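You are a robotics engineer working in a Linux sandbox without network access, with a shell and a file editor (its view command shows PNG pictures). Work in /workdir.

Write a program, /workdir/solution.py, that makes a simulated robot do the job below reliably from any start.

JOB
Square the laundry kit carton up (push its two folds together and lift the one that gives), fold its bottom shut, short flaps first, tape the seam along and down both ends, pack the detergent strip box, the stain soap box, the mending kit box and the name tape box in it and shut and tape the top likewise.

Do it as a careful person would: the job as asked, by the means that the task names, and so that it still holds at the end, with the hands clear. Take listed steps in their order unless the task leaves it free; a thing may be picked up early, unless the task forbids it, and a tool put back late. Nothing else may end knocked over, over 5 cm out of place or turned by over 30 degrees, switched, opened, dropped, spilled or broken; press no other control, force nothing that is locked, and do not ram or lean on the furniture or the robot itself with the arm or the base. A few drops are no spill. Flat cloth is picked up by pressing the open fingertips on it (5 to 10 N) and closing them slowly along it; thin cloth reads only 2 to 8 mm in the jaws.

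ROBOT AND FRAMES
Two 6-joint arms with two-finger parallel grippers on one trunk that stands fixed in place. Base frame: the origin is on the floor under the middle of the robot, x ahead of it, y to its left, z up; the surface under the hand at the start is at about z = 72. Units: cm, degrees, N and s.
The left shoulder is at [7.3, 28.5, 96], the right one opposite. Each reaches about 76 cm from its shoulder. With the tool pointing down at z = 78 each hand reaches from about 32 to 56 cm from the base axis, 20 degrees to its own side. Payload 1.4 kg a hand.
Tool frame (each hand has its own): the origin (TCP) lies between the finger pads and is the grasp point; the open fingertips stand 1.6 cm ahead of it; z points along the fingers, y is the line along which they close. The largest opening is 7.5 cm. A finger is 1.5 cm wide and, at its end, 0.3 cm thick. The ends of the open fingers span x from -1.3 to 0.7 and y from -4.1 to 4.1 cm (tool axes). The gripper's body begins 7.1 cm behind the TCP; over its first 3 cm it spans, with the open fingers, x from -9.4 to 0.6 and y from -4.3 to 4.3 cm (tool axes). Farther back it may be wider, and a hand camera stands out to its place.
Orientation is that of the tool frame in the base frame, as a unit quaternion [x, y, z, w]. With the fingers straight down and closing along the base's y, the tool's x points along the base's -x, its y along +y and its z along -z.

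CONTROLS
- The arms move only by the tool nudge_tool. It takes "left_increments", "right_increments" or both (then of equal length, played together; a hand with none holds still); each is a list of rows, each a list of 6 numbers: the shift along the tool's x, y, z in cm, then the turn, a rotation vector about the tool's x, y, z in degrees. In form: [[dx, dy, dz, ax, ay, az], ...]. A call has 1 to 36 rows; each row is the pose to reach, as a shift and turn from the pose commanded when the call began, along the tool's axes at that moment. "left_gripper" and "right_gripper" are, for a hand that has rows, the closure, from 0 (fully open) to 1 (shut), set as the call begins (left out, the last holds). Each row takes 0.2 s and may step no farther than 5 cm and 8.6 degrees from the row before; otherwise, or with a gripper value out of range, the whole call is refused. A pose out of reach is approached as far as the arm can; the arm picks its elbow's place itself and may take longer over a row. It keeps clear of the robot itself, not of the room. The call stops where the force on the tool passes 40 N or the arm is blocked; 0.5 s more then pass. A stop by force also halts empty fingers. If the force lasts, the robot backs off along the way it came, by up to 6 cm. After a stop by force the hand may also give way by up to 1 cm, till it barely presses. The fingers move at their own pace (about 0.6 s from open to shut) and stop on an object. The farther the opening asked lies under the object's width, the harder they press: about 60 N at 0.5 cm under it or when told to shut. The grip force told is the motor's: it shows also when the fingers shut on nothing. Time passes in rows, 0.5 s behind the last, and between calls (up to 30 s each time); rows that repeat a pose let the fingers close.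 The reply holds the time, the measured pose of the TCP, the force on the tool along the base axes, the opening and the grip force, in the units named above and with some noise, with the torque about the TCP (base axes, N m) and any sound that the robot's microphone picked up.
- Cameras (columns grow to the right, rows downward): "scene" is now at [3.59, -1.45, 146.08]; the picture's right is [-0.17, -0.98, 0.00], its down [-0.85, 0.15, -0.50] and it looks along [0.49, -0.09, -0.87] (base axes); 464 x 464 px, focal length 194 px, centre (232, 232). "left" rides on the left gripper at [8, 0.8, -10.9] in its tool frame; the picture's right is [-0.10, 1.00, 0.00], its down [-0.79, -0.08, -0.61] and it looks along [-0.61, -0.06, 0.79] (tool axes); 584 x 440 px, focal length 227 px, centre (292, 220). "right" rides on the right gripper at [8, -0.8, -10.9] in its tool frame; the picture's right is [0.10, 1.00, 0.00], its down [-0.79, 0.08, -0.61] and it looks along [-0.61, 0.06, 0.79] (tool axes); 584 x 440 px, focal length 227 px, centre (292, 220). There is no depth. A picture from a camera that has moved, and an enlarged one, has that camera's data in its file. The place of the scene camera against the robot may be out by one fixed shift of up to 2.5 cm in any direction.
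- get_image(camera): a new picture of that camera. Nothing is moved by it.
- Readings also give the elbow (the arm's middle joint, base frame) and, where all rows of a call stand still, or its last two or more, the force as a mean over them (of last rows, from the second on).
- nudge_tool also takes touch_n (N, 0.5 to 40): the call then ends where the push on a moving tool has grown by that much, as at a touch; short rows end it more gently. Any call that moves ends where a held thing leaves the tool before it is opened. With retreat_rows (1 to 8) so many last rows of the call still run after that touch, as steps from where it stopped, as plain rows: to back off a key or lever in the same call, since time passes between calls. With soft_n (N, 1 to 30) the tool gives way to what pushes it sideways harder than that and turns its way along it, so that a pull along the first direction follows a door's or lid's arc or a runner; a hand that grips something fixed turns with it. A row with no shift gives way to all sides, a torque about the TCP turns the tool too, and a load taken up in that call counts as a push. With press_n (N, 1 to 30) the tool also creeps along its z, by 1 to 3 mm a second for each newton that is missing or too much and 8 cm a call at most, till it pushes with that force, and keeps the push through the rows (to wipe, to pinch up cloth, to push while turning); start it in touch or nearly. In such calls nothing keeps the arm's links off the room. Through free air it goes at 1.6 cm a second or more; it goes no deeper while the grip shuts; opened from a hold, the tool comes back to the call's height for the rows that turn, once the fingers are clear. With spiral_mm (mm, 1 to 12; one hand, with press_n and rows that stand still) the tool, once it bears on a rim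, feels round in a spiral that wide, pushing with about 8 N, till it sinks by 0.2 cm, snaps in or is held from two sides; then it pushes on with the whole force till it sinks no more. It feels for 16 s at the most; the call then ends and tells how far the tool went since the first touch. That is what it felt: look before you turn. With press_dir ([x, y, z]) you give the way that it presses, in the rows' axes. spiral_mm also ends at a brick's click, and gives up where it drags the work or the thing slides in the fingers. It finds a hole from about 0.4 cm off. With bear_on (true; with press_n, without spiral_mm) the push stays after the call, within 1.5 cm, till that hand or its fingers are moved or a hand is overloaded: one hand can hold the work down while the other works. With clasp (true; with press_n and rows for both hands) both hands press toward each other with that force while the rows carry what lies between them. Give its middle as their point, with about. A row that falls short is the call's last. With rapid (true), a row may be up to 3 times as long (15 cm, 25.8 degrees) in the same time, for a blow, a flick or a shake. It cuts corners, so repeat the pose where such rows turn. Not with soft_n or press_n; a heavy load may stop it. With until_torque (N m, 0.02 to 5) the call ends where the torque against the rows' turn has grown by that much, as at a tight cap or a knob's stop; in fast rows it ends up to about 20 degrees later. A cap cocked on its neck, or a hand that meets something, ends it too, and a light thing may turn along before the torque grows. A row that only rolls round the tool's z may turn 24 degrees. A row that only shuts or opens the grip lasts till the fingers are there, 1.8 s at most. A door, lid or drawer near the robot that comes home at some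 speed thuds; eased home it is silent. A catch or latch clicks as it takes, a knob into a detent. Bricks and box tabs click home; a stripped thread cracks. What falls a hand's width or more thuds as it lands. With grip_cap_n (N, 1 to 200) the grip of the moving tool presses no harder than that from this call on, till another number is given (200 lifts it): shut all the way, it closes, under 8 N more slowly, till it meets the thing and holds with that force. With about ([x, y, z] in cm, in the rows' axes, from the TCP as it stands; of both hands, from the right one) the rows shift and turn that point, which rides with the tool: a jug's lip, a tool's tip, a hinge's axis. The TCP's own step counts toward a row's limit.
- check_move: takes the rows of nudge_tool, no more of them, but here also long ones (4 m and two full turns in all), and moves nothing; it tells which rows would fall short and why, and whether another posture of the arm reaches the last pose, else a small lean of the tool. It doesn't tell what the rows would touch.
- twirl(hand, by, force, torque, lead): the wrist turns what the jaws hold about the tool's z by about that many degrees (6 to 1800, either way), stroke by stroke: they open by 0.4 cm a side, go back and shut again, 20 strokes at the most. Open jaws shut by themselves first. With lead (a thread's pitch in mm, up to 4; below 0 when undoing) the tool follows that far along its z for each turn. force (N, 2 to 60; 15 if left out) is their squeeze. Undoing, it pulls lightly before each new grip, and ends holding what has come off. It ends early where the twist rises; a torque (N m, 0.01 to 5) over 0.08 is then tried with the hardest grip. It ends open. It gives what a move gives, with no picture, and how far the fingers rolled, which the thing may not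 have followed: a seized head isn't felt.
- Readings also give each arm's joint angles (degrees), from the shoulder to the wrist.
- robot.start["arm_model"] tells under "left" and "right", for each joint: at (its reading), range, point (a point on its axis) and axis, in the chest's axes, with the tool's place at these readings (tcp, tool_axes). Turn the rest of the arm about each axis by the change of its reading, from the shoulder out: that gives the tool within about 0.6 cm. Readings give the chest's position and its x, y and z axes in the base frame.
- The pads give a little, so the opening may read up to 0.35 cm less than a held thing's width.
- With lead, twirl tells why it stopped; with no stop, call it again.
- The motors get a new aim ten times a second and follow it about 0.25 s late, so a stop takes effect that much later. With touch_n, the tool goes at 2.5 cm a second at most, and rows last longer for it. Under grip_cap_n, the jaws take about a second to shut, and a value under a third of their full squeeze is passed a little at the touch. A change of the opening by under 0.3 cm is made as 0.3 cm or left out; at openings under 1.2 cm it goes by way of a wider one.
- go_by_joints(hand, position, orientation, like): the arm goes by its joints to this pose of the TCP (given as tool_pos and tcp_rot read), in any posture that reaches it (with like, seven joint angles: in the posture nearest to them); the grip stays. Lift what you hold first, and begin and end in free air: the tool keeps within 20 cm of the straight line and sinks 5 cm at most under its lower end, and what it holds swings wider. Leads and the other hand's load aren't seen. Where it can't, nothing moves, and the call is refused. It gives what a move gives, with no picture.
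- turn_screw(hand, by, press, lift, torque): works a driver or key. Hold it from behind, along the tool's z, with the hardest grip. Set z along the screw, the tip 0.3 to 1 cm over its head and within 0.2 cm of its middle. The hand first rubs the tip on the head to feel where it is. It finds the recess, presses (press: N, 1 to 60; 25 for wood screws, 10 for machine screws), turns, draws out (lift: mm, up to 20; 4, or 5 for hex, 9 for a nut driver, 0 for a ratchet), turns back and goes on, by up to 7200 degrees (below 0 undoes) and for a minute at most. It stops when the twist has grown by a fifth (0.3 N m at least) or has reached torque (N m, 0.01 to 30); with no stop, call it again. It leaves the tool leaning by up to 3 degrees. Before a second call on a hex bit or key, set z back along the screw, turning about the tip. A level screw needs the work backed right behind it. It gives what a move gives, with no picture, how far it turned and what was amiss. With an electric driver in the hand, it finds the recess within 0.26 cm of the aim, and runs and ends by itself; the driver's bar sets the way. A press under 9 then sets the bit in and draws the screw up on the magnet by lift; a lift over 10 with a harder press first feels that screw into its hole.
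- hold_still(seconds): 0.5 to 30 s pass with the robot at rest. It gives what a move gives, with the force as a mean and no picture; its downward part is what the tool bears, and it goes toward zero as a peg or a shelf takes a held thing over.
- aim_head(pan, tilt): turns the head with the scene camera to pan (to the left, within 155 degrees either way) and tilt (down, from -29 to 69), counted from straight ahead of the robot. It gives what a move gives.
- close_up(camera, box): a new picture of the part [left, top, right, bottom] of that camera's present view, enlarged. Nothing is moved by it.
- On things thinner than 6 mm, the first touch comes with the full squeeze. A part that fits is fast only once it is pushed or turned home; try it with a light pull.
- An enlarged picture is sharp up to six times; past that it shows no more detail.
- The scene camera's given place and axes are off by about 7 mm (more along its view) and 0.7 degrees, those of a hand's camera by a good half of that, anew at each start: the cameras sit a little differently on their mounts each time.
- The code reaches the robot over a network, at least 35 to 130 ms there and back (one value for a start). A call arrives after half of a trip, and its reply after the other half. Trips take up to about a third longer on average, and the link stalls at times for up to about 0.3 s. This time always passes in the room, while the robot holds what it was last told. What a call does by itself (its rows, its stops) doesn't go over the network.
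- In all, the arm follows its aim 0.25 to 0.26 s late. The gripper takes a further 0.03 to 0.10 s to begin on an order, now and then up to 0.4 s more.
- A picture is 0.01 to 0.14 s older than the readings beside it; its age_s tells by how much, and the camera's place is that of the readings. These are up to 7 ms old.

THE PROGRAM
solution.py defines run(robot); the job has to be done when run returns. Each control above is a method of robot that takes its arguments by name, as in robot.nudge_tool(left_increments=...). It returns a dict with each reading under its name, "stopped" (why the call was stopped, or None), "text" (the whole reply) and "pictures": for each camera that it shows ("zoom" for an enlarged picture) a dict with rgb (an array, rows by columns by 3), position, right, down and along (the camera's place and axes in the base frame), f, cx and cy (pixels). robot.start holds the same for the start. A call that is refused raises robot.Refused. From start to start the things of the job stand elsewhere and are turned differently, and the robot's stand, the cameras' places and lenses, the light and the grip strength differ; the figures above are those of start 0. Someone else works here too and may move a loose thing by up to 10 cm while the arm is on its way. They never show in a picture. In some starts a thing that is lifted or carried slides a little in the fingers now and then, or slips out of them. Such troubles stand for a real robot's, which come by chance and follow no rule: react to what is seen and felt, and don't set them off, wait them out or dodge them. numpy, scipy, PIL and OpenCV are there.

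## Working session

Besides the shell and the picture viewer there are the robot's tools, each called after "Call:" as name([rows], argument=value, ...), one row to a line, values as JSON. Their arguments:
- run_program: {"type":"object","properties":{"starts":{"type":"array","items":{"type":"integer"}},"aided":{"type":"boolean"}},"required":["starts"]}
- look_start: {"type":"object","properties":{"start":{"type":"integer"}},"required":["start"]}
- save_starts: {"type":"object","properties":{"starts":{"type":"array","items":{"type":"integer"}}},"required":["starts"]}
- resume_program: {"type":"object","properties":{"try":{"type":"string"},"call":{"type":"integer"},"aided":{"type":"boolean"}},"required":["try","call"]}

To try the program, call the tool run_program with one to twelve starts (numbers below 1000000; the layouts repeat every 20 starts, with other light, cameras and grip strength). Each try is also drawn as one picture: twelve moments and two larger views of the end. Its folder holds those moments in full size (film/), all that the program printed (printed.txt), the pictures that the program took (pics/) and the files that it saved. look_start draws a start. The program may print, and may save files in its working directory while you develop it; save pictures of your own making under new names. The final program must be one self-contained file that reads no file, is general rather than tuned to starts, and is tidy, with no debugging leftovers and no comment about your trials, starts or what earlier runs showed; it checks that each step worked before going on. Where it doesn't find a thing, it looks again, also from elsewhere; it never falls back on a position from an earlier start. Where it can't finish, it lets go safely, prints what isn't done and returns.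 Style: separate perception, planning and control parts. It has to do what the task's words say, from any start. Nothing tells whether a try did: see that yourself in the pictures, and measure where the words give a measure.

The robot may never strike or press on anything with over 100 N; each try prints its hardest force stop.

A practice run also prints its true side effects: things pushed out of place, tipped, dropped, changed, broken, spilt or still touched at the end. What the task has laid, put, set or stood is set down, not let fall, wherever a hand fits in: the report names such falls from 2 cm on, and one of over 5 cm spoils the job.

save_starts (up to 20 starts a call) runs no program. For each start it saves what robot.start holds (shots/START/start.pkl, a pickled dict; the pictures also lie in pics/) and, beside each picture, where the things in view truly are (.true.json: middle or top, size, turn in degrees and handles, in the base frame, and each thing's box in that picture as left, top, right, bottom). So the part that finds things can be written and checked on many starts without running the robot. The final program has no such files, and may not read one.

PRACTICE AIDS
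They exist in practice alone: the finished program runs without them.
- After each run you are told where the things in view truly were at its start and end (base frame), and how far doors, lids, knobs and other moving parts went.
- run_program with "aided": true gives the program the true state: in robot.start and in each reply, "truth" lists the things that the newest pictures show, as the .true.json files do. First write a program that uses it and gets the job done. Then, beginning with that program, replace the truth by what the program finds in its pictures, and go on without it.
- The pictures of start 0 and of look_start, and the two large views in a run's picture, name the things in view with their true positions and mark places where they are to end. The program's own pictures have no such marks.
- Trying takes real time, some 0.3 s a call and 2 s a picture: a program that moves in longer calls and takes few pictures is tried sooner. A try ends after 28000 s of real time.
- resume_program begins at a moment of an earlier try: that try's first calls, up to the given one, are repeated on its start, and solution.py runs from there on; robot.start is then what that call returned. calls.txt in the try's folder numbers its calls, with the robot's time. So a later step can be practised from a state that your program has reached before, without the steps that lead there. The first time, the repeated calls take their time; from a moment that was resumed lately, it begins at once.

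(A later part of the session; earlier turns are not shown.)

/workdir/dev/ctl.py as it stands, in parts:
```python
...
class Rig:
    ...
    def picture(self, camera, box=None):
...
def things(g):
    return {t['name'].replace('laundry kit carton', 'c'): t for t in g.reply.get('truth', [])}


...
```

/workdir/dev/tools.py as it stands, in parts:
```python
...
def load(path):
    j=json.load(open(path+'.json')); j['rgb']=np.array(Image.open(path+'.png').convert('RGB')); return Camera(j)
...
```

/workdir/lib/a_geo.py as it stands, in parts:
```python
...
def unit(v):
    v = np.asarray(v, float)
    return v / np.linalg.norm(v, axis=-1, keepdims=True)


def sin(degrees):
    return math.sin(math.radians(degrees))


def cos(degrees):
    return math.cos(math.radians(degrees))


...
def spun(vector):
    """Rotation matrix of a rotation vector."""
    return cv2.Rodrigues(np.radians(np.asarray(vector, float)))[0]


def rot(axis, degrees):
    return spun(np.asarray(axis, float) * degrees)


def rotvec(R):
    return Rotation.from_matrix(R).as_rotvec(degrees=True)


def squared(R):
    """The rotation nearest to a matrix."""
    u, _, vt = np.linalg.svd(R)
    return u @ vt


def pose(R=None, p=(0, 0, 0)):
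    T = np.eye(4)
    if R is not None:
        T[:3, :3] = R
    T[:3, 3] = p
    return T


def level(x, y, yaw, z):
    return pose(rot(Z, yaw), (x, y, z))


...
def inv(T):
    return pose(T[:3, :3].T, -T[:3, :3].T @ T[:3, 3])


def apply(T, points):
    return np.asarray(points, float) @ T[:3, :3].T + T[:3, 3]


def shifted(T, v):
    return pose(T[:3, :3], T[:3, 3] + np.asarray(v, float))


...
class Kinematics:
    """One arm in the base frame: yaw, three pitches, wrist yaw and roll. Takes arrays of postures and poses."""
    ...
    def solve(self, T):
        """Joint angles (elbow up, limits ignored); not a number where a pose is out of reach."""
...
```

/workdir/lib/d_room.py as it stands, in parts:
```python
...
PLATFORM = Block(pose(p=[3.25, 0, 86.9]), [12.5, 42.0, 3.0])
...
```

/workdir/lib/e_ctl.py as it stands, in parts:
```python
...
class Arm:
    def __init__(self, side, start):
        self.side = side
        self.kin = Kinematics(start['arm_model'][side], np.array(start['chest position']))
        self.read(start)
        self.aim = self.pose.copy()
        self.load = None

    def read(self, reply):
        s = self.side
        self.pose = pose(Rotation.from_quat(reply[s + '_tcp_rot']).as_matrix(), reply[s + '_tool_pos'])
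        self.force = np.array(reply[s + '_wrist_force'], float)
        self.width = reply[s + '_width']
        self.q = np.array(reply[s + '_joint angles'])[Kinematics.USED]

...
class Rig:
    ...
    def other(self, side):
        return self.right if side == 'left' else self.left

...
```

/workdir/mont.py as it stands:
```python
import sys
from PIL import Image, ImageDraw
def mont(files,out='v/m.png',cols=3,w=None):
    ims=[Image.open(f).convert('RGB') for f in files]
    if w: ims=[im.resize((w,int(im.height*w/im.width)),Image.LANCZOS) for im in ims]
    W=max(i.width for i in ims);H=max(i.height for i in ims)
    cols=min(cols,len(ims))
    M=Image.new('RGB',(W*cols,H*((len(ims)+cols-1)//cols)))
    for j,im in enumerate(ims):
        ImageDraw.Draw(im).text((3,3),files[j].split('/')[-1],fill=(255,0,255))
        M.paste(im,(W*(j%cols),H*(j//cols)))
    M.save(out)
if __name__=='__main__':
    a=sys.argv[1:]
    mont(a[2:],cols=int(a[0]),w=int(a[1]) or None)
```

Call:
run_program(starts=[38,33,25], aided=true)

```text
start 38: the program ran to its end; ended at 115 s after 61 calls; force stops 0; side effects: none; picture: runs/066_start38/film.png
truly, at the start (base frame, cm): laundry kit carton middle [39.0, 2.3, 73.1], turned -91.0 degrees; detergent strip box middle [47.8, 25.2, 74.3], turned 122.0 degrees; laundry kit carton inside top [34.5, 2.4, 80.7], turned -91.0 degrees; stain soap box middle [35.4, 25.0, 74.4], turned 117.0 degrees; mending kit box middle [35.3, 35.9, 74.0], turned 173.0 degrees; name tape box middle [27.8, 27.0, 74.1], turned -94.0 degrees; laundry kit carton front bottom flap middle [30.1, 2.4, 73.1], turned to 0.0 degrees (shut 90.0, open 0.0); laundry kit carton back bottom flap middle [29.9, -12.6, 74.0], turned to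 0.0 degrees (shut 90.0, open 0.0); laundry kit carton left bottom flap middle [30.5, 5.9, 73.7], turned to 0.0 degrees (shut 90.0, open 0.0); laundry kit carton left wall middle [39.0, 5.8, 73.7], turned to 2.0 degrees (shut 90.0, open 0.0); laundry kit carton back wall middle [38.7, -12.7, 74.0], turned to 178.0 degrees (shut 90.0, open 0.0); black work board middle [39.8, -6.2, 72.4], turned -91.0 degrees; laundry kit carton front top flap middle [47.8, 2.2, 73.1], turned to 0.0 degrees (shut 90.0, open 0.0); laundry kit carton left top flap middle [47.5, 5.7, 73.7], turned to 0.0 degrees (shut 90.0, open 0.0); laundry kit carton back top flap middle [47.6, -12.8, 74.0], turned to 0.0 degrees (shut 90.0, open 0.0); red tape gun middle [39.7, -39.2, 75.8], turned -1.0 degrees
truly, at the end (base frame, cm): detergent strip box middle [47.8, 25.2, 74.3], turned 122.0 degrees; laundry kit carton inside top [34.5, 2.4, 80.7], turned -91.0 degrees; stain soap box middle [35.4, 25.0, 74.4], turned 117.0 degrees; mending kit box middle [35.3, 35.9, 74.0], turned 173.0 degrees; name tape box middle [27.8, 27.0, 74.1], turned -94.0 degrees; red tape gun middle [39.7, -39.2, 75.8], turned -1.0 degrees; laundry kit carton right bottom flap middle [30.2, -16.1, 73.3], turned to -0.0 degrees (shut 90.0, open 0.0); laundry kit carton right wall middle [38.7, -16.2, 73.3], turned to 2.0 degrees (shut 90.0, open 0.0); laundry kit carton back bottom flap middle [29.9, -12.6, 74.0], turned to 0.0 degrees (shut 90.0, open 0.0); laundry kit carton back wall middle [38.7, -12.7, 74.0], turned to 178.0 degrees (shut 90.0, open 0.0); laundry kit carton right top flap middle [47.2, -16.3, 73.3], turned to -0.0 degrees (shut 90.0, open 0.0); laundry kit carton back top flap middle [47.6,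 -12.8, 74.0], turned to 0.0 degrees (shut 90.0, open 0.0); laundry kit carton left bottom flap middle [30.5, 5.9, 73.7], turned to 0.0 degrees (shut 90.0, open 0.0); laundry kit carton left wall middle [39.0, 5.8, 73.7], turned to 2.0 degrees (shut 90.0, open 0.0); black work board middle [39.8, -6.2, 72.4], turned -91.0 degrees
truly, parts that move: laundry kit carton front bottom flap turns from 90 (shut) to 0 (open) degrees: 0 at the start, 0 to 0 on the way, 0 at the end; laundry kit carton back bottom flap turns from 90 (shut) to 0 (open) degrees: 0 at the start, 0 to 0 on the way, 0 at the end; laundry kit carton left bottom flap turns from 90 (shut) to 0 (open) degrees: 0 at the start, 0 to 0 on the way, 0 at the end; laundry kit carton left wall turns from 90 (shut) to 0 (open) degrees: 2 at the start, 2 to 2 on the way, 2 at the end; laundry kit carton back wall turns from 90 (shut) to 0 (open) degrees: 178 at the start, 178 to 178 on the way, 178 at the end; laundry kit carton front top flap turns from 90 (shut) to 0 (open) degrees: 0 at the start, 0 to 0 on the way, 0 at the end; laundry kit carton left top flap turns from 90 (shut) to 0 (open) degrees: 0 at the start, 0 to 0 on the way, 0 at the end; laundry kit carton back top flap turns from 90 (shut) to 0 (open) degrees: 0 at the start, 0 to 0 on the way, 0 at the end

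start 33: the program ran to its end; ended at 105 s after 61 calls; force stops 0; side effects: none; picture: runs/066_start33/film.png
truly, at the start (base frame, cm): laundry kit carton middle [34.1, -8.1, 73.1], turned -91.0 degrees; detergent strip box middle [50.5, 15.6, 74.3], turned 104.0 degrees; laundry kit carton inside top [29.7, -8.0, 80.7], turned -91.0 degrees; stain soap box middle [33.7, 25.9, 74.4], turned -167.0 degrees; mending kit box middle [30.7, 14.5, 74.0], turned -88.0 degrees; name tape box middle [23.3, 16.7, 74.1], turned -94.0 degrees; black work board middle [34.9, -16.6, 72.4], turned -91.0 degrees; laundry kit carton back wall middle [33.8, -23.1, 74.0], turned to 178.0 degrees (shut 90.0, open 0.0); laundry kit carton left wall middle [34.2, -4.6, 73.7], turned to 2.0 degrees (shut 90.0, open 0.0); laundry kit carton front top flap middle [43.0, -8.3, 73.1], turned to 0.0 degrees (shut 90.0, open 0.0); laundry kit carton back top flap middle [42.7, -23.3, 74.0], turned to 0.0 degrees (shut 90.0, open 0.0); laundry kit carton left top flap middle [42.7, -4.8, 73.7], turned to 0.0 degrees (shut 90.0, open 0.0); laundry kit carton front bottom flap middle [25.3, -7.9, 73.1], turned to 0.0 degrees (shut 90.0, open 0.0); laundry kit carton back bottom flap middle [24.9, -22.9, 74.0], turned to 0.0 degrees (shut 90.0, open 0.0); laundry kit carton left bottom flap middle [25.7, -4.4, 73.7], turned to 0.0 degrees (shut 90.0, open 0.0); carton leaflet middle [64.6, -16.3, 85.3], turned -90.0 degrees
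truly, at the end (base frame, cm): laundry kit carton middle [34.1, -8.1, 73.1], turned -91.0 degrees; detergent strip box middle [50.5, 15.6, 74.3], turned 104.0 degrees; laundry kit carton inside top [29.7, -8.0, 80.7], turned -91.0 degrees; stain soap box middle [33.7, 25.9, 74.4], turned -167.0 degrees; mending kit box middle [30.7, 14.5, 74.0], turned -88.0 degrees; name tape box middle [23.3, 16.7, 74.1], turned -94.0 degrees; red tape gun middle [34.5, -49.6, 75.8], turned -1.0 degrees; laundry kit carton back wall middle [33.8, -23.1, 74.0], turned to 178.0 degrees (shut 90.0, open 0.0); laundry kit carton back bottom flap middle [24.9, -22.9, 74.0], turned to 0.0 degrees (shut 90.0, open 0.0); laundry kit carton back top flap middle [42.7, -23.3, 74.0], turned to 0.0 degrees (shut 90.0, open 0.0); black work board middle [34.9, -16.6, 72.4], turned -91.0 degrees; laundry kit carton left bottom flap middle [25.7, -4.4, 73.7], turned to 0.0 degrees (shut 90.0, open 0.0); laundry kit carton left wall middle [34.2, -4.6, 73.7], turned to 2.0 degrees (shut 90.0, open 0.0); laundry kit carton front bottom flap middle [25.3, -7.9, 73.1], turned to 0.0 degrees (shut 90.0, open 0.0); laundry kit carton front top flap middle [43.0, -8.3, 73.1], turned to 0.0 degrees (shut 90.0, open 0.0); laundry kit carton left top flap middle [42.7, -4.8, 73.7], turned to 0.0 degrees (shut 90.0, open 0.0)
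truly, parts that move: laundry kit carton back wall turns from 90 (shut) to 0 (open) degrees: 178 at the start, 178 to 178 on the way, 178 at the end; laundry kit carton left wall turns from 90 (shut) to 0 (open) degrees: 2 at the start, 2 to 2 on the way, 2 at the end; laundry kit carton front top flap turns from 90 (shut) to 0 (open) degrees: 0 at the start, 0 to 0 on the way, 0 at the end; laundry kit carton back top flap turns from 90 (shut) to 0 (open) degrees: 0 at the start, 0 to 0 on the way, 0 at the end; laundry kit carton left top flap turns from 90 (shut) to 0 (open) degrees: 0 at the start, 0 to 0 on the way, 0 at the end; laundry kit carton front bottom flap turns from 90 (shut) to 0 (open) degrees: 0 at the start, 0 to 0 on the way, 0 at the end; laundry kit carton back bottom flap turns from 90 (shut) to 0 (open) degrees: 0 at the start, 0 to 0 on the way, 0 at the end; laundry kit carton left bottom flap turns from 90 (shut) to 0 (open) degrees: 0 at the start, 0 to 0 on the way, 0 at the end

start 25: the program ran to its end; ended at 117 s after 62 calls; force stops 0; side effects: none; picture: runs/066_start25/film.png
truly, at the start (base frame, cm): laundry kit carton middle [39.3, -10.3, 73.1], turned -88.0 degrees; detergent strip box middle [53.3, 10.2, 74.3], turned -53.0 degrees; laundry kit carton inside top [34.9, -10.5, 80.7], turned -88.0 degrees; stain soap box middle [38.9, 24.1, 74.4], turned 49.0 degrees; mending kit box middle [34.5, 12.1, 74.0], turned -85.0 degrees; name tape box middle [27.0, 13.8, 74.1], turned -91.0 degrees; laundry kit carton left bottom flap middle [30.7, -7.1, 73.7], turned to 0.0 degrees (shut 90.0, open 0.0); laundry kit carton front bottom flap middle [30.5, -10.6, 73.1], turned to 0.0 degrees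 (shut 90.0, open 0.0); laundry kit carton left wall middle [39.2, -6.8, 73.7], turned to 2.0 degrees (shut 90.0, open 0.0); black work board middle [40.6, -18.8, 72.4], turned -88.0 degrees; laundry kit carton back bottom flap middle [31.0, -25.6, 74.0], turned to 0.0 degrees (shut 90.0, open 0.0); laundry kit carton left top flap middle [47.7, -6.5, 73.7], turned to 0.0 degrees (shut 90.0, open 0.0); laundry kit carton back wall middle [39.9, -25.3, 74.0], turned to 178.0 degrees (shut 90.0, open 0.0); laundry kit carton front top flap middle [48.2, -10.0, 73.1], turned to 0.0 degrees (shut 90.0, open 0.0); laundry kit carton back top flap middle [48.7, -25.0, 74.0], turned to 0.0 degrees (shut 90.0, open 0.0); carton leaflet middle [71.2, -12.8, 85.3], turned -88.0 degrees
truly, at the end (base frame, cm): laundry kit carton middle [39.3, -10.3, 73.1], turned -88.0 degrees; detergent strip box middle [53.3, 10.2, 74.3], turned -53.0 degrees; laundry kit carton inside top [34.9, -10.5, 80.7], turned -88.0 degrees; stain soap box middle [38.9, 24.1, 74.4], turned 49.0 degrees; mending kit box middle [34.5, 12.1, 74.0], turned -85.0 degrees; name tape box middle [27.0, 13.8, 74.1], turned -91.0 degrees; laundry kit carton back bottom flap middle [31.0, -25.6, 74.0], turned to 0.0 degrees (shut 90.0, open 0.0); laundry kit carton back wall middle [39.9, -25.3, 74.0], turned to 178.0 degrees (shut 90.0, open 0.0); red tape gun middle [42.2, -51.7, 75.8], turned 2.0 degrees; laundry kit carton back top flap middle [48.7, -25.0, 74.0], turned to 0.0 degrees (shut 90.0, open 0.0); black work board middle [40.6, -18.8, 72.4], turned -88.0 degrees; laundry kit carton front bottom flap middle [30.5, -10.6, 73.1], turned to 0.0 degrees (shut 90.0, open 0.0); laundry kit carton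 left bottom flap middle [30.7, -7.1, 73.7], turned to 0.0 degrees (shut 90.0, open 0.0); laundry kit carton left wall middle [39.2, -6.8, 73.7], turned to 2.0 degrees (shut 90.0, open 0.0); laundry kit carton front top flap middle [48.2, -10.0, 73.1], turned to 0.0 degrees (shut 90.0, open 0.0)
truly, parts that move: laundry kit carton left bottom flap turns from 90 (shut) to 0 (open) degrees: 0 at the start, 0 to 0 on the way, 0 at the end; laundry kit carton front bottom flap turns from 90 (shut) to 0 (open) degrees: 0 at the start, 0 to 0 on the way, 0 at the end; laundry kit carton left wall turns from 90 (shut) to 0 (open) degrees: 2 at the start, 2 to 2 on the way, 2 at the end; laundry kit carton back bottom flap turns from 90 (shut) to 0 (open) degrees: 0 at the start, 0 to 0 on the way, 0 at the end; laundry kit carton left top flap turns from 90 (shut) to 0 (open) degrees: 0 at the start, 0 to 0 on the way, 0 at the end; laundry kit carton back wall turns from 90 (shut) to 0 (open) degrees: 178 at the start, 178 to 178 on the way, 178 at the end; laundry kit carton front top flap turns from 90 (shut) to 0 (open) degrees: 0 at the start, 0 to 0 on the way, 0 at the end; laundry kit carton back top flap turns from 90 (shut) to 0 (open) degrees: 0 at the start, 0 to 0 on the way, 0 at the end
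```

```bash
cd /workdir; python3 - <<'E'
import pickle
T=pickle.load(open('runs/066_start38/r3.pkl','rb'))['truth']
for n,t in T.items():
    if n.startswith('c'): print({k:v for k,v in t.items() if k not in('box','name','foot_top_z','shut','open','unit','kind')},n)
E
ls runs/04[0-9]*/*.png runs/05*/*.png | grep -v film | tr '\n' ' ' | sed 's/runs\///g' | cut -c1-1200; python3 mont.py 4 480 runs/066_start38/{l0,l1,r2,r3}.png runs/066_start33/{l0,l1,r0,r1}.png
```

```text
{'top': [34.5, 2.4, 80.7], 'size': [20.8, 13.8], 'yaw': -91.0} c inside
{'centre': [30.2, -16.1, 73.3], 'handles': [[27.3, -13.6, 73.3]], 'moves': 'turns', 'axis': [0.01, 1.0, -0.03], 'pivot': [34.0, -16.1, 73.3], 'now': -0.0, 'shut_open': [90.0, 0.0]} c right bottom flap
{'centre': [29.9, -12.6, 74.0], 'handles': [[26.8, -16.1, 74.0]], 'moves': 'turns', 'axis': [-0.01, -1.0, 0.0], 'pivot': [33.7, -12.6, 74.0], 'now': 0.0, 'shut_open': [90.0, 0.0]} c back bottom flap
{'centre': [38.7, -16.2, 73.3], 'moves': 'turns', 'axis': [-1.0, 0.01, 0.0], 'pivot': [38.8, -8.7, 73.2], 'now': 2.0, 'shut_open': [90.0, 0.0]} c right wall
{'centre': [38.7, -12.7, 74.0], 'moves': 'turns', 'axis': [-1.0, 0.01, 0.0], 'pivot': [38.6, -23.7, 73.8], 'now': 178.0, 'shut_open': [90.0, 0.0]} c back wall
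{'centre': [47.2, -16.3, 73.3], 'handles': [[50.2, -16.4, 73.3]], 'moves': 'turns', 'axis': [-0.01, -1.0, 0.03], 'pivot': [43.4, -16.3, 73.3], 'now': -0.0, 'shut_open': [90.0, 0.0]} c right top flap
{'centre': [47.6, -12.8, 74.0], 'handles': [[50.6, -12.9, 74.0]], 'moves': 'turns', 'axis': [0.01, 1.0, 0.0], 'pivot': [43.8, -12.8, 74.0], 'now': 0.0, 'shut_open': [90.0, 0.0]} c back top flap
{'centre': [30.1, 2.4, 73.1], 'handles': [[27.1, 6.0, 73.1]], 'moves': 'turns', 'axis': [0.01, 1.0, 0.0], 'pivot': [33.9, 2.4, 73.1], 'now': 0.0, 'shut_open': [90.0, 0.0]} c front bottom flap
{'centre': [30.5, 5.9, 73.7], 'handles': [[27.5, 3.6, 73.8]], 'moves': 'turns', 'axis': [-0.01, -1.0, 0.03], 'pivot': [34.3, 5.9, 73.7], 'now': 0.0, 'shut_open': [90.0, 0.0]} c left bottom flap
{'centre': [39.0, 5.8, 73.7], 'moves': 'turns', 'axis': [-1.0, 0.01, 0.0], 'pivot': [38.9, -1.7, 73.8], 'now': 2.0, 'shut_open': [90.0, 0.0]} c left wall
053_start18/a0.png 053_start18/a1.png 053_start18/a2.png 053_start18/a3.png 053_start18/a4.png 054_start18/a0.png 054_start18/a1.png 054_start18/a2.png 054_start18/a3.png 054_start18/a4.png 054_start18/a5.png 054_start18/a6.png 058_start18/a0.png 058_start18/a1.png 058_start18/a2.png 058_start18/a3.png 058_start18/a4.png 058_start18/a5.png 059_start18/a0.png 059_start18/a1.png 059_start18/a2.png 059_start18/a3.png 059_start18/a4.png 
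```

View /workdir/v/m.png

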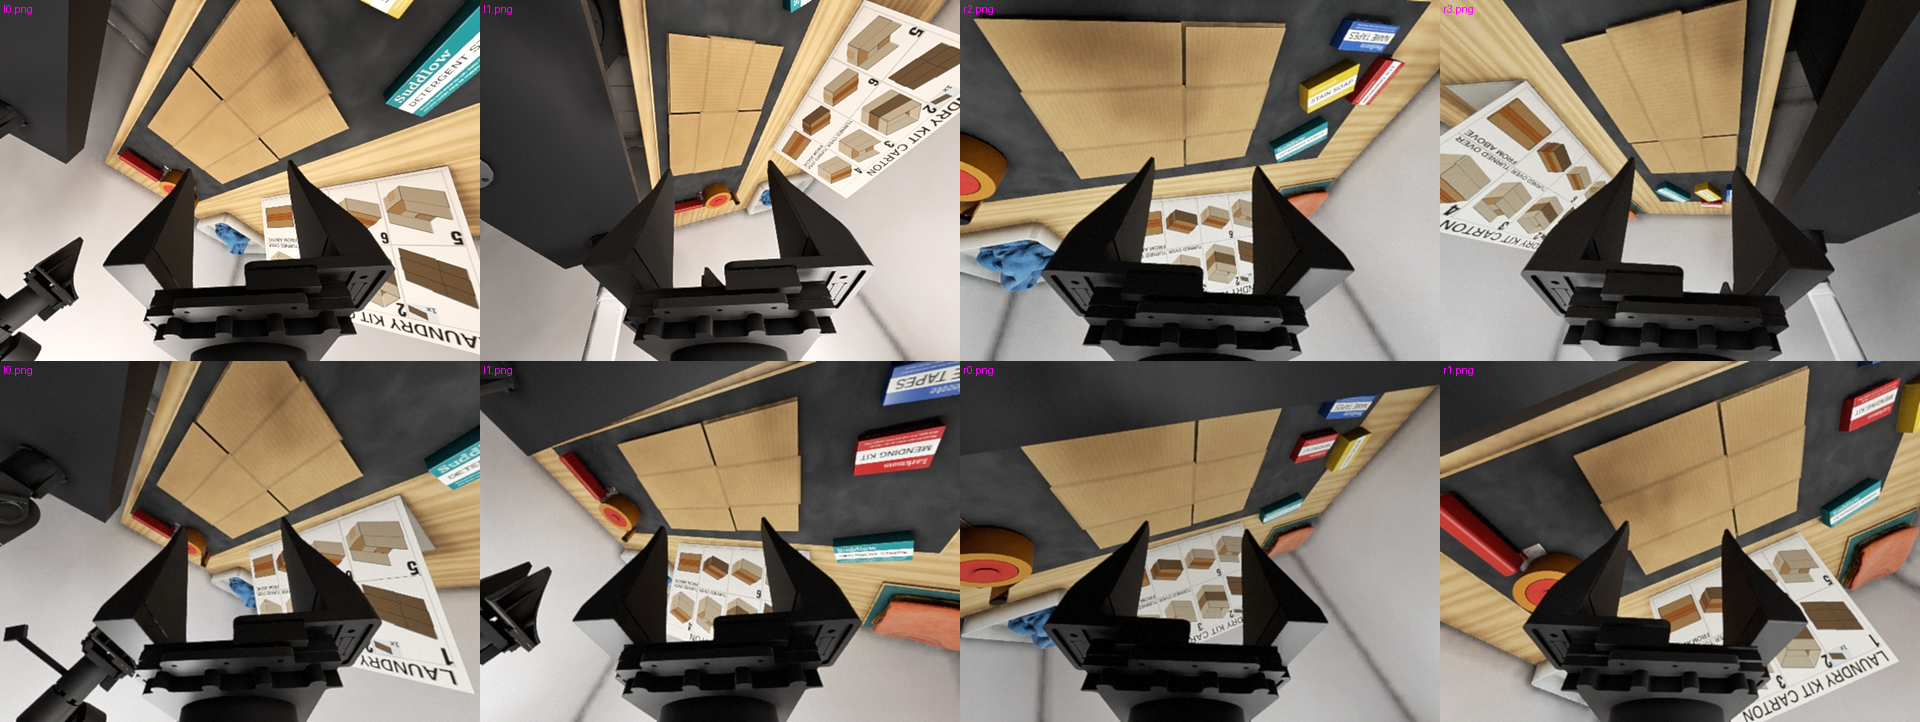

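```bash
cd /workdir; cat > lib/b_shapes.py <<'E'


# ======================================================================================
# The things of the job, as models made of boxes
# ======================================================================================

BOARD_Z = 72.9
HALF = np.array([11.36, 7.86])    # half the carton's outer length and width
PLY, WALL, FLAP = 0.18, 5.05, 7.7  # half the card's thickness, half a wall's height, a flap's length


class Shape:
    """A thing with named parameters, the first three of which are its place and turn on the board."""
    COLOURS = ()
    SPACING = 1.2

    def __init__(self, x, y, yaw, **others):
        self.values = dict(x=x, y=y, yaw=yaw, **others)

    def __getitem__(self, name):
        return self.values[name]

    def changed(self, **values):
        twin = object.__new__(type(self))
        twin.__dict__.update(self.__dict__, values={**self.values, **values})
        return twin

    @property
    def foot(self):
        return level(self['x'], self['y'], self['yaw'], BOARD_Z)

    def parts(self):
        """The poses and half sizes of its boxes."""
        raise NotImplementedError

    def rings(self):
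        """Round outlines: (part, height over the part's middle, radius)."""
        return []


class Board(Shape):
    """The work board; x points away from the robot."""
    COLOURS = ('dark',)
    SPACING = 2.5

    def parts(self):
        return (self.foot @ pose(p=[0, 0, -0.01]))[None], np.array([[17.0, 44.0, 0.01]])


class Carton(Shape):
    """The carton. Its own x runs along the seams and its z along the tube, from the lower flaps to the upper ones.

    `stance` is 'lying' (on a long wall), 'stilts' (on its open lower flaps) or 'upright' (on the shut ones).
    `spread` is the angle between its walls; a flap's angle is 0 when open and 90 when shut."""
    COLOURS = ('card',)
    UPPER, LOWER = ('short+', 'long+', 'short-', 'long-'), ('foot short+', 'foot long+', 'foot short-', 'foot long-')

    def __init__(self, x, y, yaw, stance, **angles):
        super().__init__(x, y, yaw, **{'spread': 90.0, **dict.fromkeys(self.UPPER + self.LOWER, 0.0), **angles})
        self.stance = stance

    @property
    def frame(self):
        if self.stance == 'lying':
            return self.foot @ pose(rot(X, 90), [0, 0, 7.5 * sin(self['spread']) + 2 * PLY])
        return shifted(self.foot, Z * (WALL + (FLAP if self.stance == 'stilts' else PLY)))

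    @property
    def rim(self):
        """The height of the upper long flaps' hinges over the board."""
        return self.frame[2, 3] + WALL - BOARD_Z

    def parts(self):
        c, s = cos(self['spread']), sin(self['spread'])
        middle = np.array([[11, 0, 0], [-7.5 * c, 7.5 * s, 0], [-11, 0, 0], [7.5 * c, -7.5 * s, 0]])
        out = np.array([[s, c, 0], [0, 1, 0], [-s, -c, 0], [0, -1, 0]])
        along, middle, up = np.cross(out, Z), middle + PLY * out, np.tile(Z, (4, 1))
        T = np.tile(np.eye(4), (3, 4, 1, 1))
        T[0, :, :3] = np.stack([along, out, up, middle], -1)
        for i, (names, end) in enumerate(((self.UPPER, 1), (self.LOWER, -1)), 1):
            angle = np.radians([self[name] for name in names])[:, None]
            way = end * up * np.cos(angle) - out * np.sin(angle)
            hinge = middle + end * up * np.array([[WALL - 0.4], [WALL]] * 2)
            T[i, :, :3] = np.stack([along, np.cross(way, along), way, hinge + way * FLAP / 2], -1)
        half = [[7.7, PLY, WALL], [11.2, PLY, WALL]] * 2 + [[7.05, PLY, FLAP / 2], [10.85, PLY, FLAP / 2]] * 4
        return self.frame @ T.reshape(-1, 4, 4), np.array(half)
E
cat > lib/c_see.py <<'E'


# ======================================================================================
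# Perception: pictures, and models fitted to their edges
# ======================================================================================

def band(value, low, high, soft):
    return np.clip(np.minimum(value - low, high - value) / soft + 0.5, 0, 1)


class View:
    """A picture with its camera; `robot` lists clusters of balls that may hide things."""
    TURNS = 16

    def __init__(self, picture, robot=(), T=None):
        self.rgb = np.ascontiguousarray(picture['rgb'], dtype=np.uint8)
        axes = squared(np.column_stack([picture['right'], picture['down'], picture['along']]))
        self.T = pose(axes, picture['position']) if T is None else T
        self.f, self.centre = picture['f'], np.array([picture['cx'], picture['cy']]) - 0.5
        self.size = np.array(self.rgb.shape[1::-1])
        self.tone = cv2.GaussianBlur(np.log(self.rgb.astype(np.float32) + 40), (0, 0), 0.7)
        self.clear = np.ones(self.rgb.shape[:2], np.uint8)
        for balls in robot:
            self.blot(balls)
        self.clear = cv2.erode(self.clear, np.ones((7, 7), np.uint8), borderValue=0)
        self.doubt = np.array([0.7, 0.7, 0.7, 3.0, 3.0, 3.0])
        self.cache = {}

    def blot(self, balls):
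        ring = np.array([[cos(a), sin(a), 0] for a in range(0, 360, 30)])
        p = apply(inv(self.T), balls[:, :3])
        ahead = p[:, 2] > 1.5
        if ahead.any():
            p = (p[ahead, None] + ring * balls[ahead, 3, None, None] * 1.1).reshape(-1, 3)
            pixels = np.clip(p[:, :2] / p[:, 2:] * self.f + self.centre, -4000, 4000)
            cv2.fillConvexPoly(self.clear, cv2.convexHull(pixels.astype(np.int32)), 0)

    def project(self, points, T=None):
        p = apply(inv(self.T if T is None else T), points)
        return p[..., :2] / np.maximum(p[..., 2:], 1e-3) * self.f + self.centre

    def look_up(self, image, pixels, *layer):
        u = np.clip(np.rint(pixels), 0, self.size - 1).astype(int)
        return image[(*layer, u[..., 1], u[..., 0])]

    def shows(self, points, parts=()):
        """Which points are in the picture and hidden neither by the robot nor by the given boxes."""
        seen = self.look_up(self.clear, self.project(points)) > 0
        eye = self.T[:3, 3]
        for T, half in [(PLATFORM.T[None], PLATFORM.half[None]), *parts]:
            origin = ((eye - T[:, :3, 3])[:, None] @ T[:, :3, :3])
            way = unit(points - eye) @ T[:, :3, :3] + 1e-9
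            a, b = (-half[:, None] + 0.03 - origin) / way, (half[:, None] - 0.03 - origin) / way
            enter, leave = np.minimum(a, b).max(-1), np.maximum(a, b).min(-1)
            seen &= ~((enter < leave) & (enter > 0) & (enter < np.linalg.norm(points - eye, axis=-1) - 0.25)).any(0)
        return seen

    def colour(self, names):
        """For each pixel, how well it has one of the named colours (0 to 1)."""
        if 'hsv' not in self.cache:
            rgb = cv2.GaussianBlur(self.rgb.astype(np.float32), (0, 0), 0.8) + 1
            top = rgb.max(-1)
            grey = rgb[(rgb.min(-1) > 0.75 * top) & (top > 35) & (top < 245)]
            if len(grey) > 500:
                rgb /= np.median(grey / grey.mean(1, keepdims=True), 0)
            self.cache['hsv'] = cv2.split(cv2.cvtColor(rgb / 255, cv2.COLOR_RGB2HSV))
        hue, sat, val = self.cache['hsv']
        for name in names:
            if name not in self.cache:
                (h0, h1), sats, vals = PALETTE[name]
                self.cache[name] = (band((hue - h0 + 20) % 360 - 20, 0, h1 - h0, 5) if h1 > h0 else 1) * \
                    band(sat, *sats, 0.08) * band(val, *vals, 0.06)
        return np.max([self.cache[name] for name in names], 0)

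    def evidence(self, colours, reach):
        """Maps, one for each way that an outline's outside can face, of an edge within `reach` pixels that has
        the colours on its inside; the last map is that of the colours."""
        key = (colours, reach)
        if key not in self.cache:
            if 'edges' not in self.cache:
                gx, gy = (cv2.Sobel(self.tone, cv2.CV_32F, i, 1 - i, scale=0.125) for i in (1, 0))
                xx, yy, xy = (gx * gx).sum(-1), (gy * gy).sum(-1), (gx * gy).sum(-1)
                size = np.sqrt((xx - yy) ** 2 + 4 * xy * xy) + 1e-9
                self.cache['edges'] = np.clip((np.sqrt(size) - 0.012) / 0.05, 0, 1), (xx - yy) / size, 2 * xy / size
            strength, c2, s2 = self.cache['edges']
            inside, maps = self.colour(colours), []
            disc = cv2.getStructuringElement(cv2.MORPH_ELLIPSE, (2 * reach + 1,) * 2)
            for angle in np.arange(self.TURNS) * 360 / self.TURNS:
                fitting = np.clip((c2 * cos(2 * angle) + s2 * sin(2 * angle) - 0.6) / 0.25, 0, 1)
                behind = np.roll(inside, (round(3 * sin(angle)), round(3 * cos(angle))), (0, 1))
                edges = cv2.blur((strength * fitting * behind).astype(np.float32), (3, 3))
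                maps.append(cv2.blur(cv2.dilate(np.minimum(1.5 * edges, 1), disc), (reach | 1,) * 2))
            self.cache[key] = np.array(maps + [inside], np.float32)
        return self.cache[key]

    def edges(self, pixels, normals, reach):
        """How far along each normal the nearest clear edge lies, and how clear it is."""
        steps = np.arange(-reach - 2, reach + 3, dtype=np.float32)
        across = pixels[:, None] + normals[:, None] * steps[:, None]
        profile = 0
        for side in (-2.5, -1.2, 0, 1.2, 2.5):
            grid = (across + side * normals[:, None, ::-1] * [1, -1]).astype(np.float32)
            profile = profile + cv2.remap(self.tone, grid, None, cv2.INTER_LINEAR, borderMode=cv2.BORDER_REPLICATE) / 5
        slope = np.linalg.norm(profile[:, 2:] - profile[:, :-2], axis=-1) / 2
        a, b, c = slope[:, :-2], slope[:, 1:-1], slope[:, 2:]
        clear = np.clip(b - 0.008, 0, None) / (b + 0.04) * ((b >= a) & (b > c))
        best = np.arange(len(pixels)), np.argmax(clear * np.exp(-(steps[2:-2] / reach) ** 2), 1)
        fine = (a[best] - c[best]) / (2 * np.minimum(a[best] + c[best] - 2 * b[best], -1e-6))
        return steps[2:-2][best[1]] + np.clip(fine, -0.5, 0.5), clear[best]


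PALETTE = {'dark': ((0, 0), (-1, 0.3), (-1, 0.52)),
           'card': ((22, 48), (0.27, 0.8), (0.1, 2))}

BOX_EDGES = [(axis, (axis + 1) % 3, (axis + 2) % 3, a, b) for axis in range(3) for a in (-1, 1) for b in (-1, 1)]


class Outline:
    """Points on the edges and faces of a shape that a view shows; they ride on the shape's parts."""

    def __init__(self, shape, view, others=(), spacing=1.0):
        T, half = shape.parts()
        eye, step = view.T[:3, 3], shape.SPACING * spacing
        rings, edges, faces = shape.rings(), [], []
        for i in set(range(len(T))) - {ring[0] for ring in rings}:
            local, h = apply(inv(T[i]), eye), half[i]
            for k, m, n, a, b in BOX_EDGES:
                facing = int(a * local[m] > h[m]) + int(b * local[n] > h[n])
                if h[k] > 0.5 and (facing == 1 or (facing == 2 and min(h[m], h[n]) > 0.5)):
                    count = max(1, round(2 * h[k] / step))
                    rows = np.zeros((count, 10))
                    rows[:, 1 + k] = (np.arange(count) + 0.5) / count * 2 * (h[k] - 0.2) - (h[k] - 0.2)
                    rows[:, 0], rows[:, 1 + m], rows[:, 1 + n], rows[:, 4 + k] = i, a * h[m], b * h[n], 1
                    rows[:, 7 + m], rows[:, 7 + n] = a * h[m], b * h[n]
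                    edges.append(rows)
            k = int(np.argmin(h))
            grid = np.array([[a, b] for a in (-0.7, 0, 0.7) for b in (-0.7, 0, 0.7)])
            faces.append(np.column_stack([np.full(9, i), np.insert(grid, k, np.sign(local[k]), 1) * h]))
        for i, height, radius in rings:
            angles = np.linspace(0, 360, round(6.3 * radius / step), endpoint=False)
            edges.append([[i, radius * cos(a), radius * sin(a), height, -sin(a), cos(a), 0, cos(a), sin(a), 0] for a in angles])
        hiding = [(T, half)] + [other.parts() for other in others]
        self.edge, self.face = np.vstack(edges), np.vstack(faces)
        self.edge = self.edge[view.shows(self.on(T, self.edge), hiding)]
        self.face = self.face[view.shows(self.on(T, self.face), hiding)]
        self.points, self.inner = self.on(T, self.edge), self.on(T, self.face)
        turn = T[self.edge[:, 0].astype(int), :3, :3]
        self.along, self.out = ((turn @ self.edge[:, k:k + 3, None])[..., 0] for k in (4, 7))
        self.pixels = view.project(self.points)
        self.normals = self.facing(view, self.points, self.along, unit(self.out))

    @staticmethod
    def on(T, rows):
        T = T[rows[:, 0].astype(int)]
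        return (T[:, :3, :3] @ rows[:, 1:4, None])[..., 0] + T[:, :3, 3]

    @staticmethod
    def facing(view, points, along, out):
        pixels = view.project(points)
        normals = unit((view.project(points + 0.1 * along) - pixels + 1e-9)[..., ::-1] * [1, -1])
        return normals * np.where(((view.project(points + 0.1 * out) - pixels) * normals).sum(-1, keepdims=True) < 0, -1, 1)


def corrected(T, error):
    """A camera's pose after a shift and a turn, both along the base's axes."""
    return pose(spun(error[3:]) @ T[:3, :3], T[:3, 3] + error[:3])


def refine(shapes, doubts, views, reaches=(10, 7, 5, 3, 2, 2), others=(), cameras=None):
    """Fit shapes to the edges in the views, and each view's camera within its doubt.

    `doubts` gives for each shape the free parameters with their spread. Returns the shapes and the cameras' poses."""
    free = [(i, name, spread) for i, doubt in enumerate(doubts) for name, spread in doubt.items()]
    spreads = np.concatenate([[spread for *_, spread in free]] + [view.doubt for view in views])
    change, first = np.zeros(len(spreads)), [view.T for view in views]
    origin = cameras or first

    def state(change):
        now = [shape.changed() for shape in shapes]
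        for (i, name, _), amount in zip(free, change):
            now[i].values[name] += amount
        return now, [corrected(T, error) for T, error in zip(origin, change[len(free):].reshape(-1, 6))]

    for reach in reaches:
        now, poses = state(change)
        parts = [shape.parts()[0] for shape in now]
        nudged = [now[i].changed(**{name: now[i][name] + 0.05}).parts()[0] for i, name, _ in free]
        rows, offsets, weights = [], [], []
        for v, view in enumerate(views):
            view.T = poses[v]
            for i, shape in enumerate(now):
                line = Outline(shape, view, [*now[:i], *now[i + 1:], *others])
                if not len(line.points):
                    continue
                J = np.zeros((len(line.points), len(spreads)))
                moves = {k: Outline.on(nudged[k], line.edge) for k in range(len(free)) if free[k][0] == i}
                for k, axis in enumerate((X, Y, Z)):
                    moves[len(free) + 6 * v + k] = line.points - 0.05 * axis
                    moves[len(free) + 6 * v + 3 + k] = line.points - np.cross(math.radians(0.05) * axis, line.points - view.T[:3, 3])
                for k, points in moves.items():
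                    J[:, k] = ((view.project(points) - line.pixels) * line.normals).sum(1) / 0.05
                offset, clear = view.edges(line.pixels, line.normals, reach)
                own = view.look_up(view.colour(shape.COLOURS), line.pixels + line.normals * (offset[:, None] - 2.5))
                rows.append(J), offsets.append(offset), weights.append(clear * (0.15 + 0.85 * own))
            view.T = first[v]
        if not rows:
            break
        J, offset, weight = np.vstack(rows), np.concatenate(offsets), np.concatenate(weights)
        step = np.zeros(len(spreads))
        for scale in (1.0, 0.6, 0.35, 0.3):
            width = max(scale * reach, 0.8)
            w = weight / (1 + ((offset - J @ step) / width) ** 2) ** 2 / (2 + width * width)
            step = np.linalg.solve((J.T * w) @ J + np.diag(spreads ** -2.0), (J.T * w) @ offset - change / spreads ** 2)
        change += step
    return state(change)
E
cat > off.py <<'E'
import pickle,sys,glob,json,time,os
for f in ('a_','b_','c_','d_','e_'): exec(open(glob.glob(f'/workdir/lib/{f}*.py')[0]).read())
np.set_printoptions(precision=2,suppress=True,linewidth=170)
_d=pickle.load(open('/workdir/shots/1/start.pkl','rb'))
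K={s:Kinematics(_d['arm_model'][s],np.array(_d['chest position'])) for s in ('left','right')}
def groups(b):
    return [b[0:14:2],b[1:14:2],b[14:20],b[20:23],b[[19,23,24,25]],b[25:30],b[29:32]]
def load(name):
    d=pickle.load(open(name+'.pkl','rb')); d['pic']['rgb']=cv2.imread(name+'.png')[...,::-1]
    rob=[]
    for s in K:
        G=groups(K[s].balls(d[s]['q'],d[s]['width'])); rob+=G[:3] if s==d['cam'] else G
    v=View(d['pic'],rob); v.d=d; return v
def draw(v,shapes,T=None,scale=1):
    im=v.rgb.copy(); im[v.clear==0]=im[v.clear==0]//2+np.array([60,0,60],np.uint8); old=v.T
    im=cv2.resize(im,None,fx=scale,fy=scale,interpolation=cv2.INTER_CUBIC)
    if T is not None: v.T=T
    for i,s in enumerate(shapes):
        l=Outline(s,v,shapes[:i]+shapes[i+1:])
        for p in l.pixels: cv2.circle(im,tuple(int(x) for x in ((p+.5)*scale-.5)*16),20,(0,255,0),-1,cv2.LINE_AA,4)
    v.T=old; return im
def sheet(ims,cols,out='/workdir/v/m.png'):
    h=max(i.shape[0] for i in ims); w=max(i.shape[1] for i in ims); M=np.zeros((h*((len(ims)+cols-1)//cols),w*cols,3),np.uint8)
    for j,i in enumerate(ims): M[h*(j//cols):h*(j//cols)+i.shape[0],w*(j%cols):w*(j%cols)+i.shape[1]]=i
    cv2.imwrite(out,M[...,::-1])
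E
cat > t_cam.py <<'E'
exec(open('/workdir/off.py').read())
out=[]; ims=[]
for run in ('066_start38','066_start33','066_start25'):
    T=pickle.load(open(f'runs/{run}/truth.pkl','rb')); b=T['black work board']; c=T['laundry kit carton']
    B=Board(*b['centre'][:2],b['yaw']+90); F=level(*c['centre'][:2],c['yaw']+90,0)
    C=Carton(*apply(F,[0,-7.5,0])[:2],c['yaw']+180,'lying',spread=2)
    for n in [f'{s}{i}' for s in 'lr' for i in range(14)]:
        v=load(f'runs/{run}/{n}'); v.doubt=np.array([3,3,3,8,8,8.]); t=time.time()
        _,(T1,)=refine([B,C],[{},{}],[v],(25,25,18,12,8,5,3,2,2))
        s=v.d['cam']; tool=v.d[s]['pose']; E=inv(tool)@T1@inv(v.T)@tool
        out.append((run,s,v.d[s]['q'],tool,v.T,T1,v.d[s]['aim']))
        if run=='066_start38': print(n,v.d[s]['q'].round(0),'dp',E[:3,3].round(1),'dr',rotvec(E[:3,:3]).round(1),round(time.time()-t,2))
        if n in('l0','r2'): ims.append(draw(v,[B,C],T1)[:300])
pickle.dump(out,open('cam.pkl','wb')); sheet(ims,3)
E
python3 t_cam.py
```

```text
l0 [ 24.  18.  89.  65.  68. -15.] dp [ 0.8 -0.   0.4] dr [-0.8 -1.7 -0.9] 0.1
l1 [ 55. -16. 104.  69. 101. -27.] dp [ 0.4 -1.   0.2] dr [-1.7 -1.  -2.4] 0.1
l2 [ 23. -12. 126.  42.  68.  -8.] dp [ 0.6 -0.1 -0.1] dr [-0.6 -1.2 -0.9] 0.11
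l3 [ 28.   0. 108.  56.  74.  21.] dp [ 0.4 -0.4 -0.1] dr [-0.4 -0.8 -1.6] 0.11
l4 [ 54.  36.  71.  66. 100.  84.] dp [ 0.7 -0.   0.4] dr [ 1.2  0.2 -2.6] 0.09
l5 [ 52.  35.  71.  67.  96. -50.] dp [ 0.4 -0.7  0.4] dr [-2.2 -0.6 -2.2] 0.1
l6 [43. 10. 94. 60. 84. 48.] dp [ 0.9 -0.3  0.2] dr [ 0.2 -0.9 -1.4] 0.1
l7 [ 62.  13. 103.  41. 107.  89.] dp [0.8 0.3 0.2] dr [ 1.6  0.2 -2.3] 0.12
l8 [ 36.  17.  86.  66.  77. -28.] dp [ 0.6 -0.7  0.6] dr [-2.3 -1.3 -1.7] 0.1
l9 [ 51.  33.  68.  69.  96. -59.] dp [ 0.2 -0.8  0.5] dr [-2.7 -0.3 -2.8] 0.09
l10 [ 12. -14. 123.  49.  63. -65.] dp [ 0.3 -0.2  0. ] dr [-1.9 -0.3 -1.6] 0.09
l11 [ 72.  17. 100.  55. 112. -24.] dp [ 0.4 -0.6  0. ] dr [-0.7 -0.4 -2.2] 0.1
l12 [ 51. -14. 117.  55.  95. -59.] dp [-0.2 -1.  -0.3] dr [-2.6  0.2 -1.8] 0.1
l13 [ 59.  16.  96.  54. 100.  -7.] dp [ 0.6 -0.8  0.7] dr [-1.5 -1.3 -2.4] 0.09
r0 [ 52.  34.  78.  69. 106.  19.] dp [-0.4  1.   0.8] dr [ 2.9 -3.7  0.7] 0.21
r1 [ 48.  -1. 112.  50. 106. -35.] dp [-0.6  1.1  0.7] dr [ 5.8 -1.9  0.4] 0.1
r2 [39. 11. 99. 54. 85. 44.] dp [0.3 0.5 0.9] dr [ 0.8 -4.  -0.9] 0.09
r3 [ 13.  -7. 115.  60.  70. -56.] dp [0.2 0.1 0.9] dr [ 4.4 -0.7 -1.6] 0.11
r4 [ 37.  12.  97.  60.  92. -44.] dp [-0.5  1.2  0.8] dr [ 6.6 -1.3 -0.5] 0.09
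r5 [ 41.  20.  98.  57.  90. -56.] dp [-0.5  0.4  0.7] dr [6. 0. 0.] 0.09
r6 [  9.  -9. 116.  62.  66. -54.] dp [ 0.3 -0.1  0.7] dr [ 4.4 -0.5 -1.8] 0.09
r7 [ 40.   3. 100.  62.  85.  32.] dp [ 0.4 -0.2  0.9] dr [ 0.7 -4.7 -1. ] 0.09
r8 [ 29.  -4. 102.  69.  86. -76.] dp [-0.9  1.3  0.7] dr [ 6.6  1.3 -0.9] 0.09
r9 [ 41. -23. 118.  64.  91.  55.] dp [0.6 0.4 0.7] dr [-0.2 -4.3  0.1] 0.09
r10 [ 14. -31. 116.  69.  81. -51.] dp [-0.6 -1.1 -0.4] dr [ 2.7 -0.1 -1.1] 0.09
r11 [ 47.  -8. 107.  67. 100. -50.] dp [-0.6  0.7  0.7] dr [ 5.4 -0.9  0.1] 0.1
r12 [ 51.  -1. 116.  53. 104.  78.] dp [0.7 0.3 0.6] dr [-1.2 -3.8  0.8] 0.09
r13 [ -2. -12. 115.  64.  69. -29.] dp [ 0.4 -0.4  0.5] dr [ 3.7 -2.2 -1.7] 0.11
```

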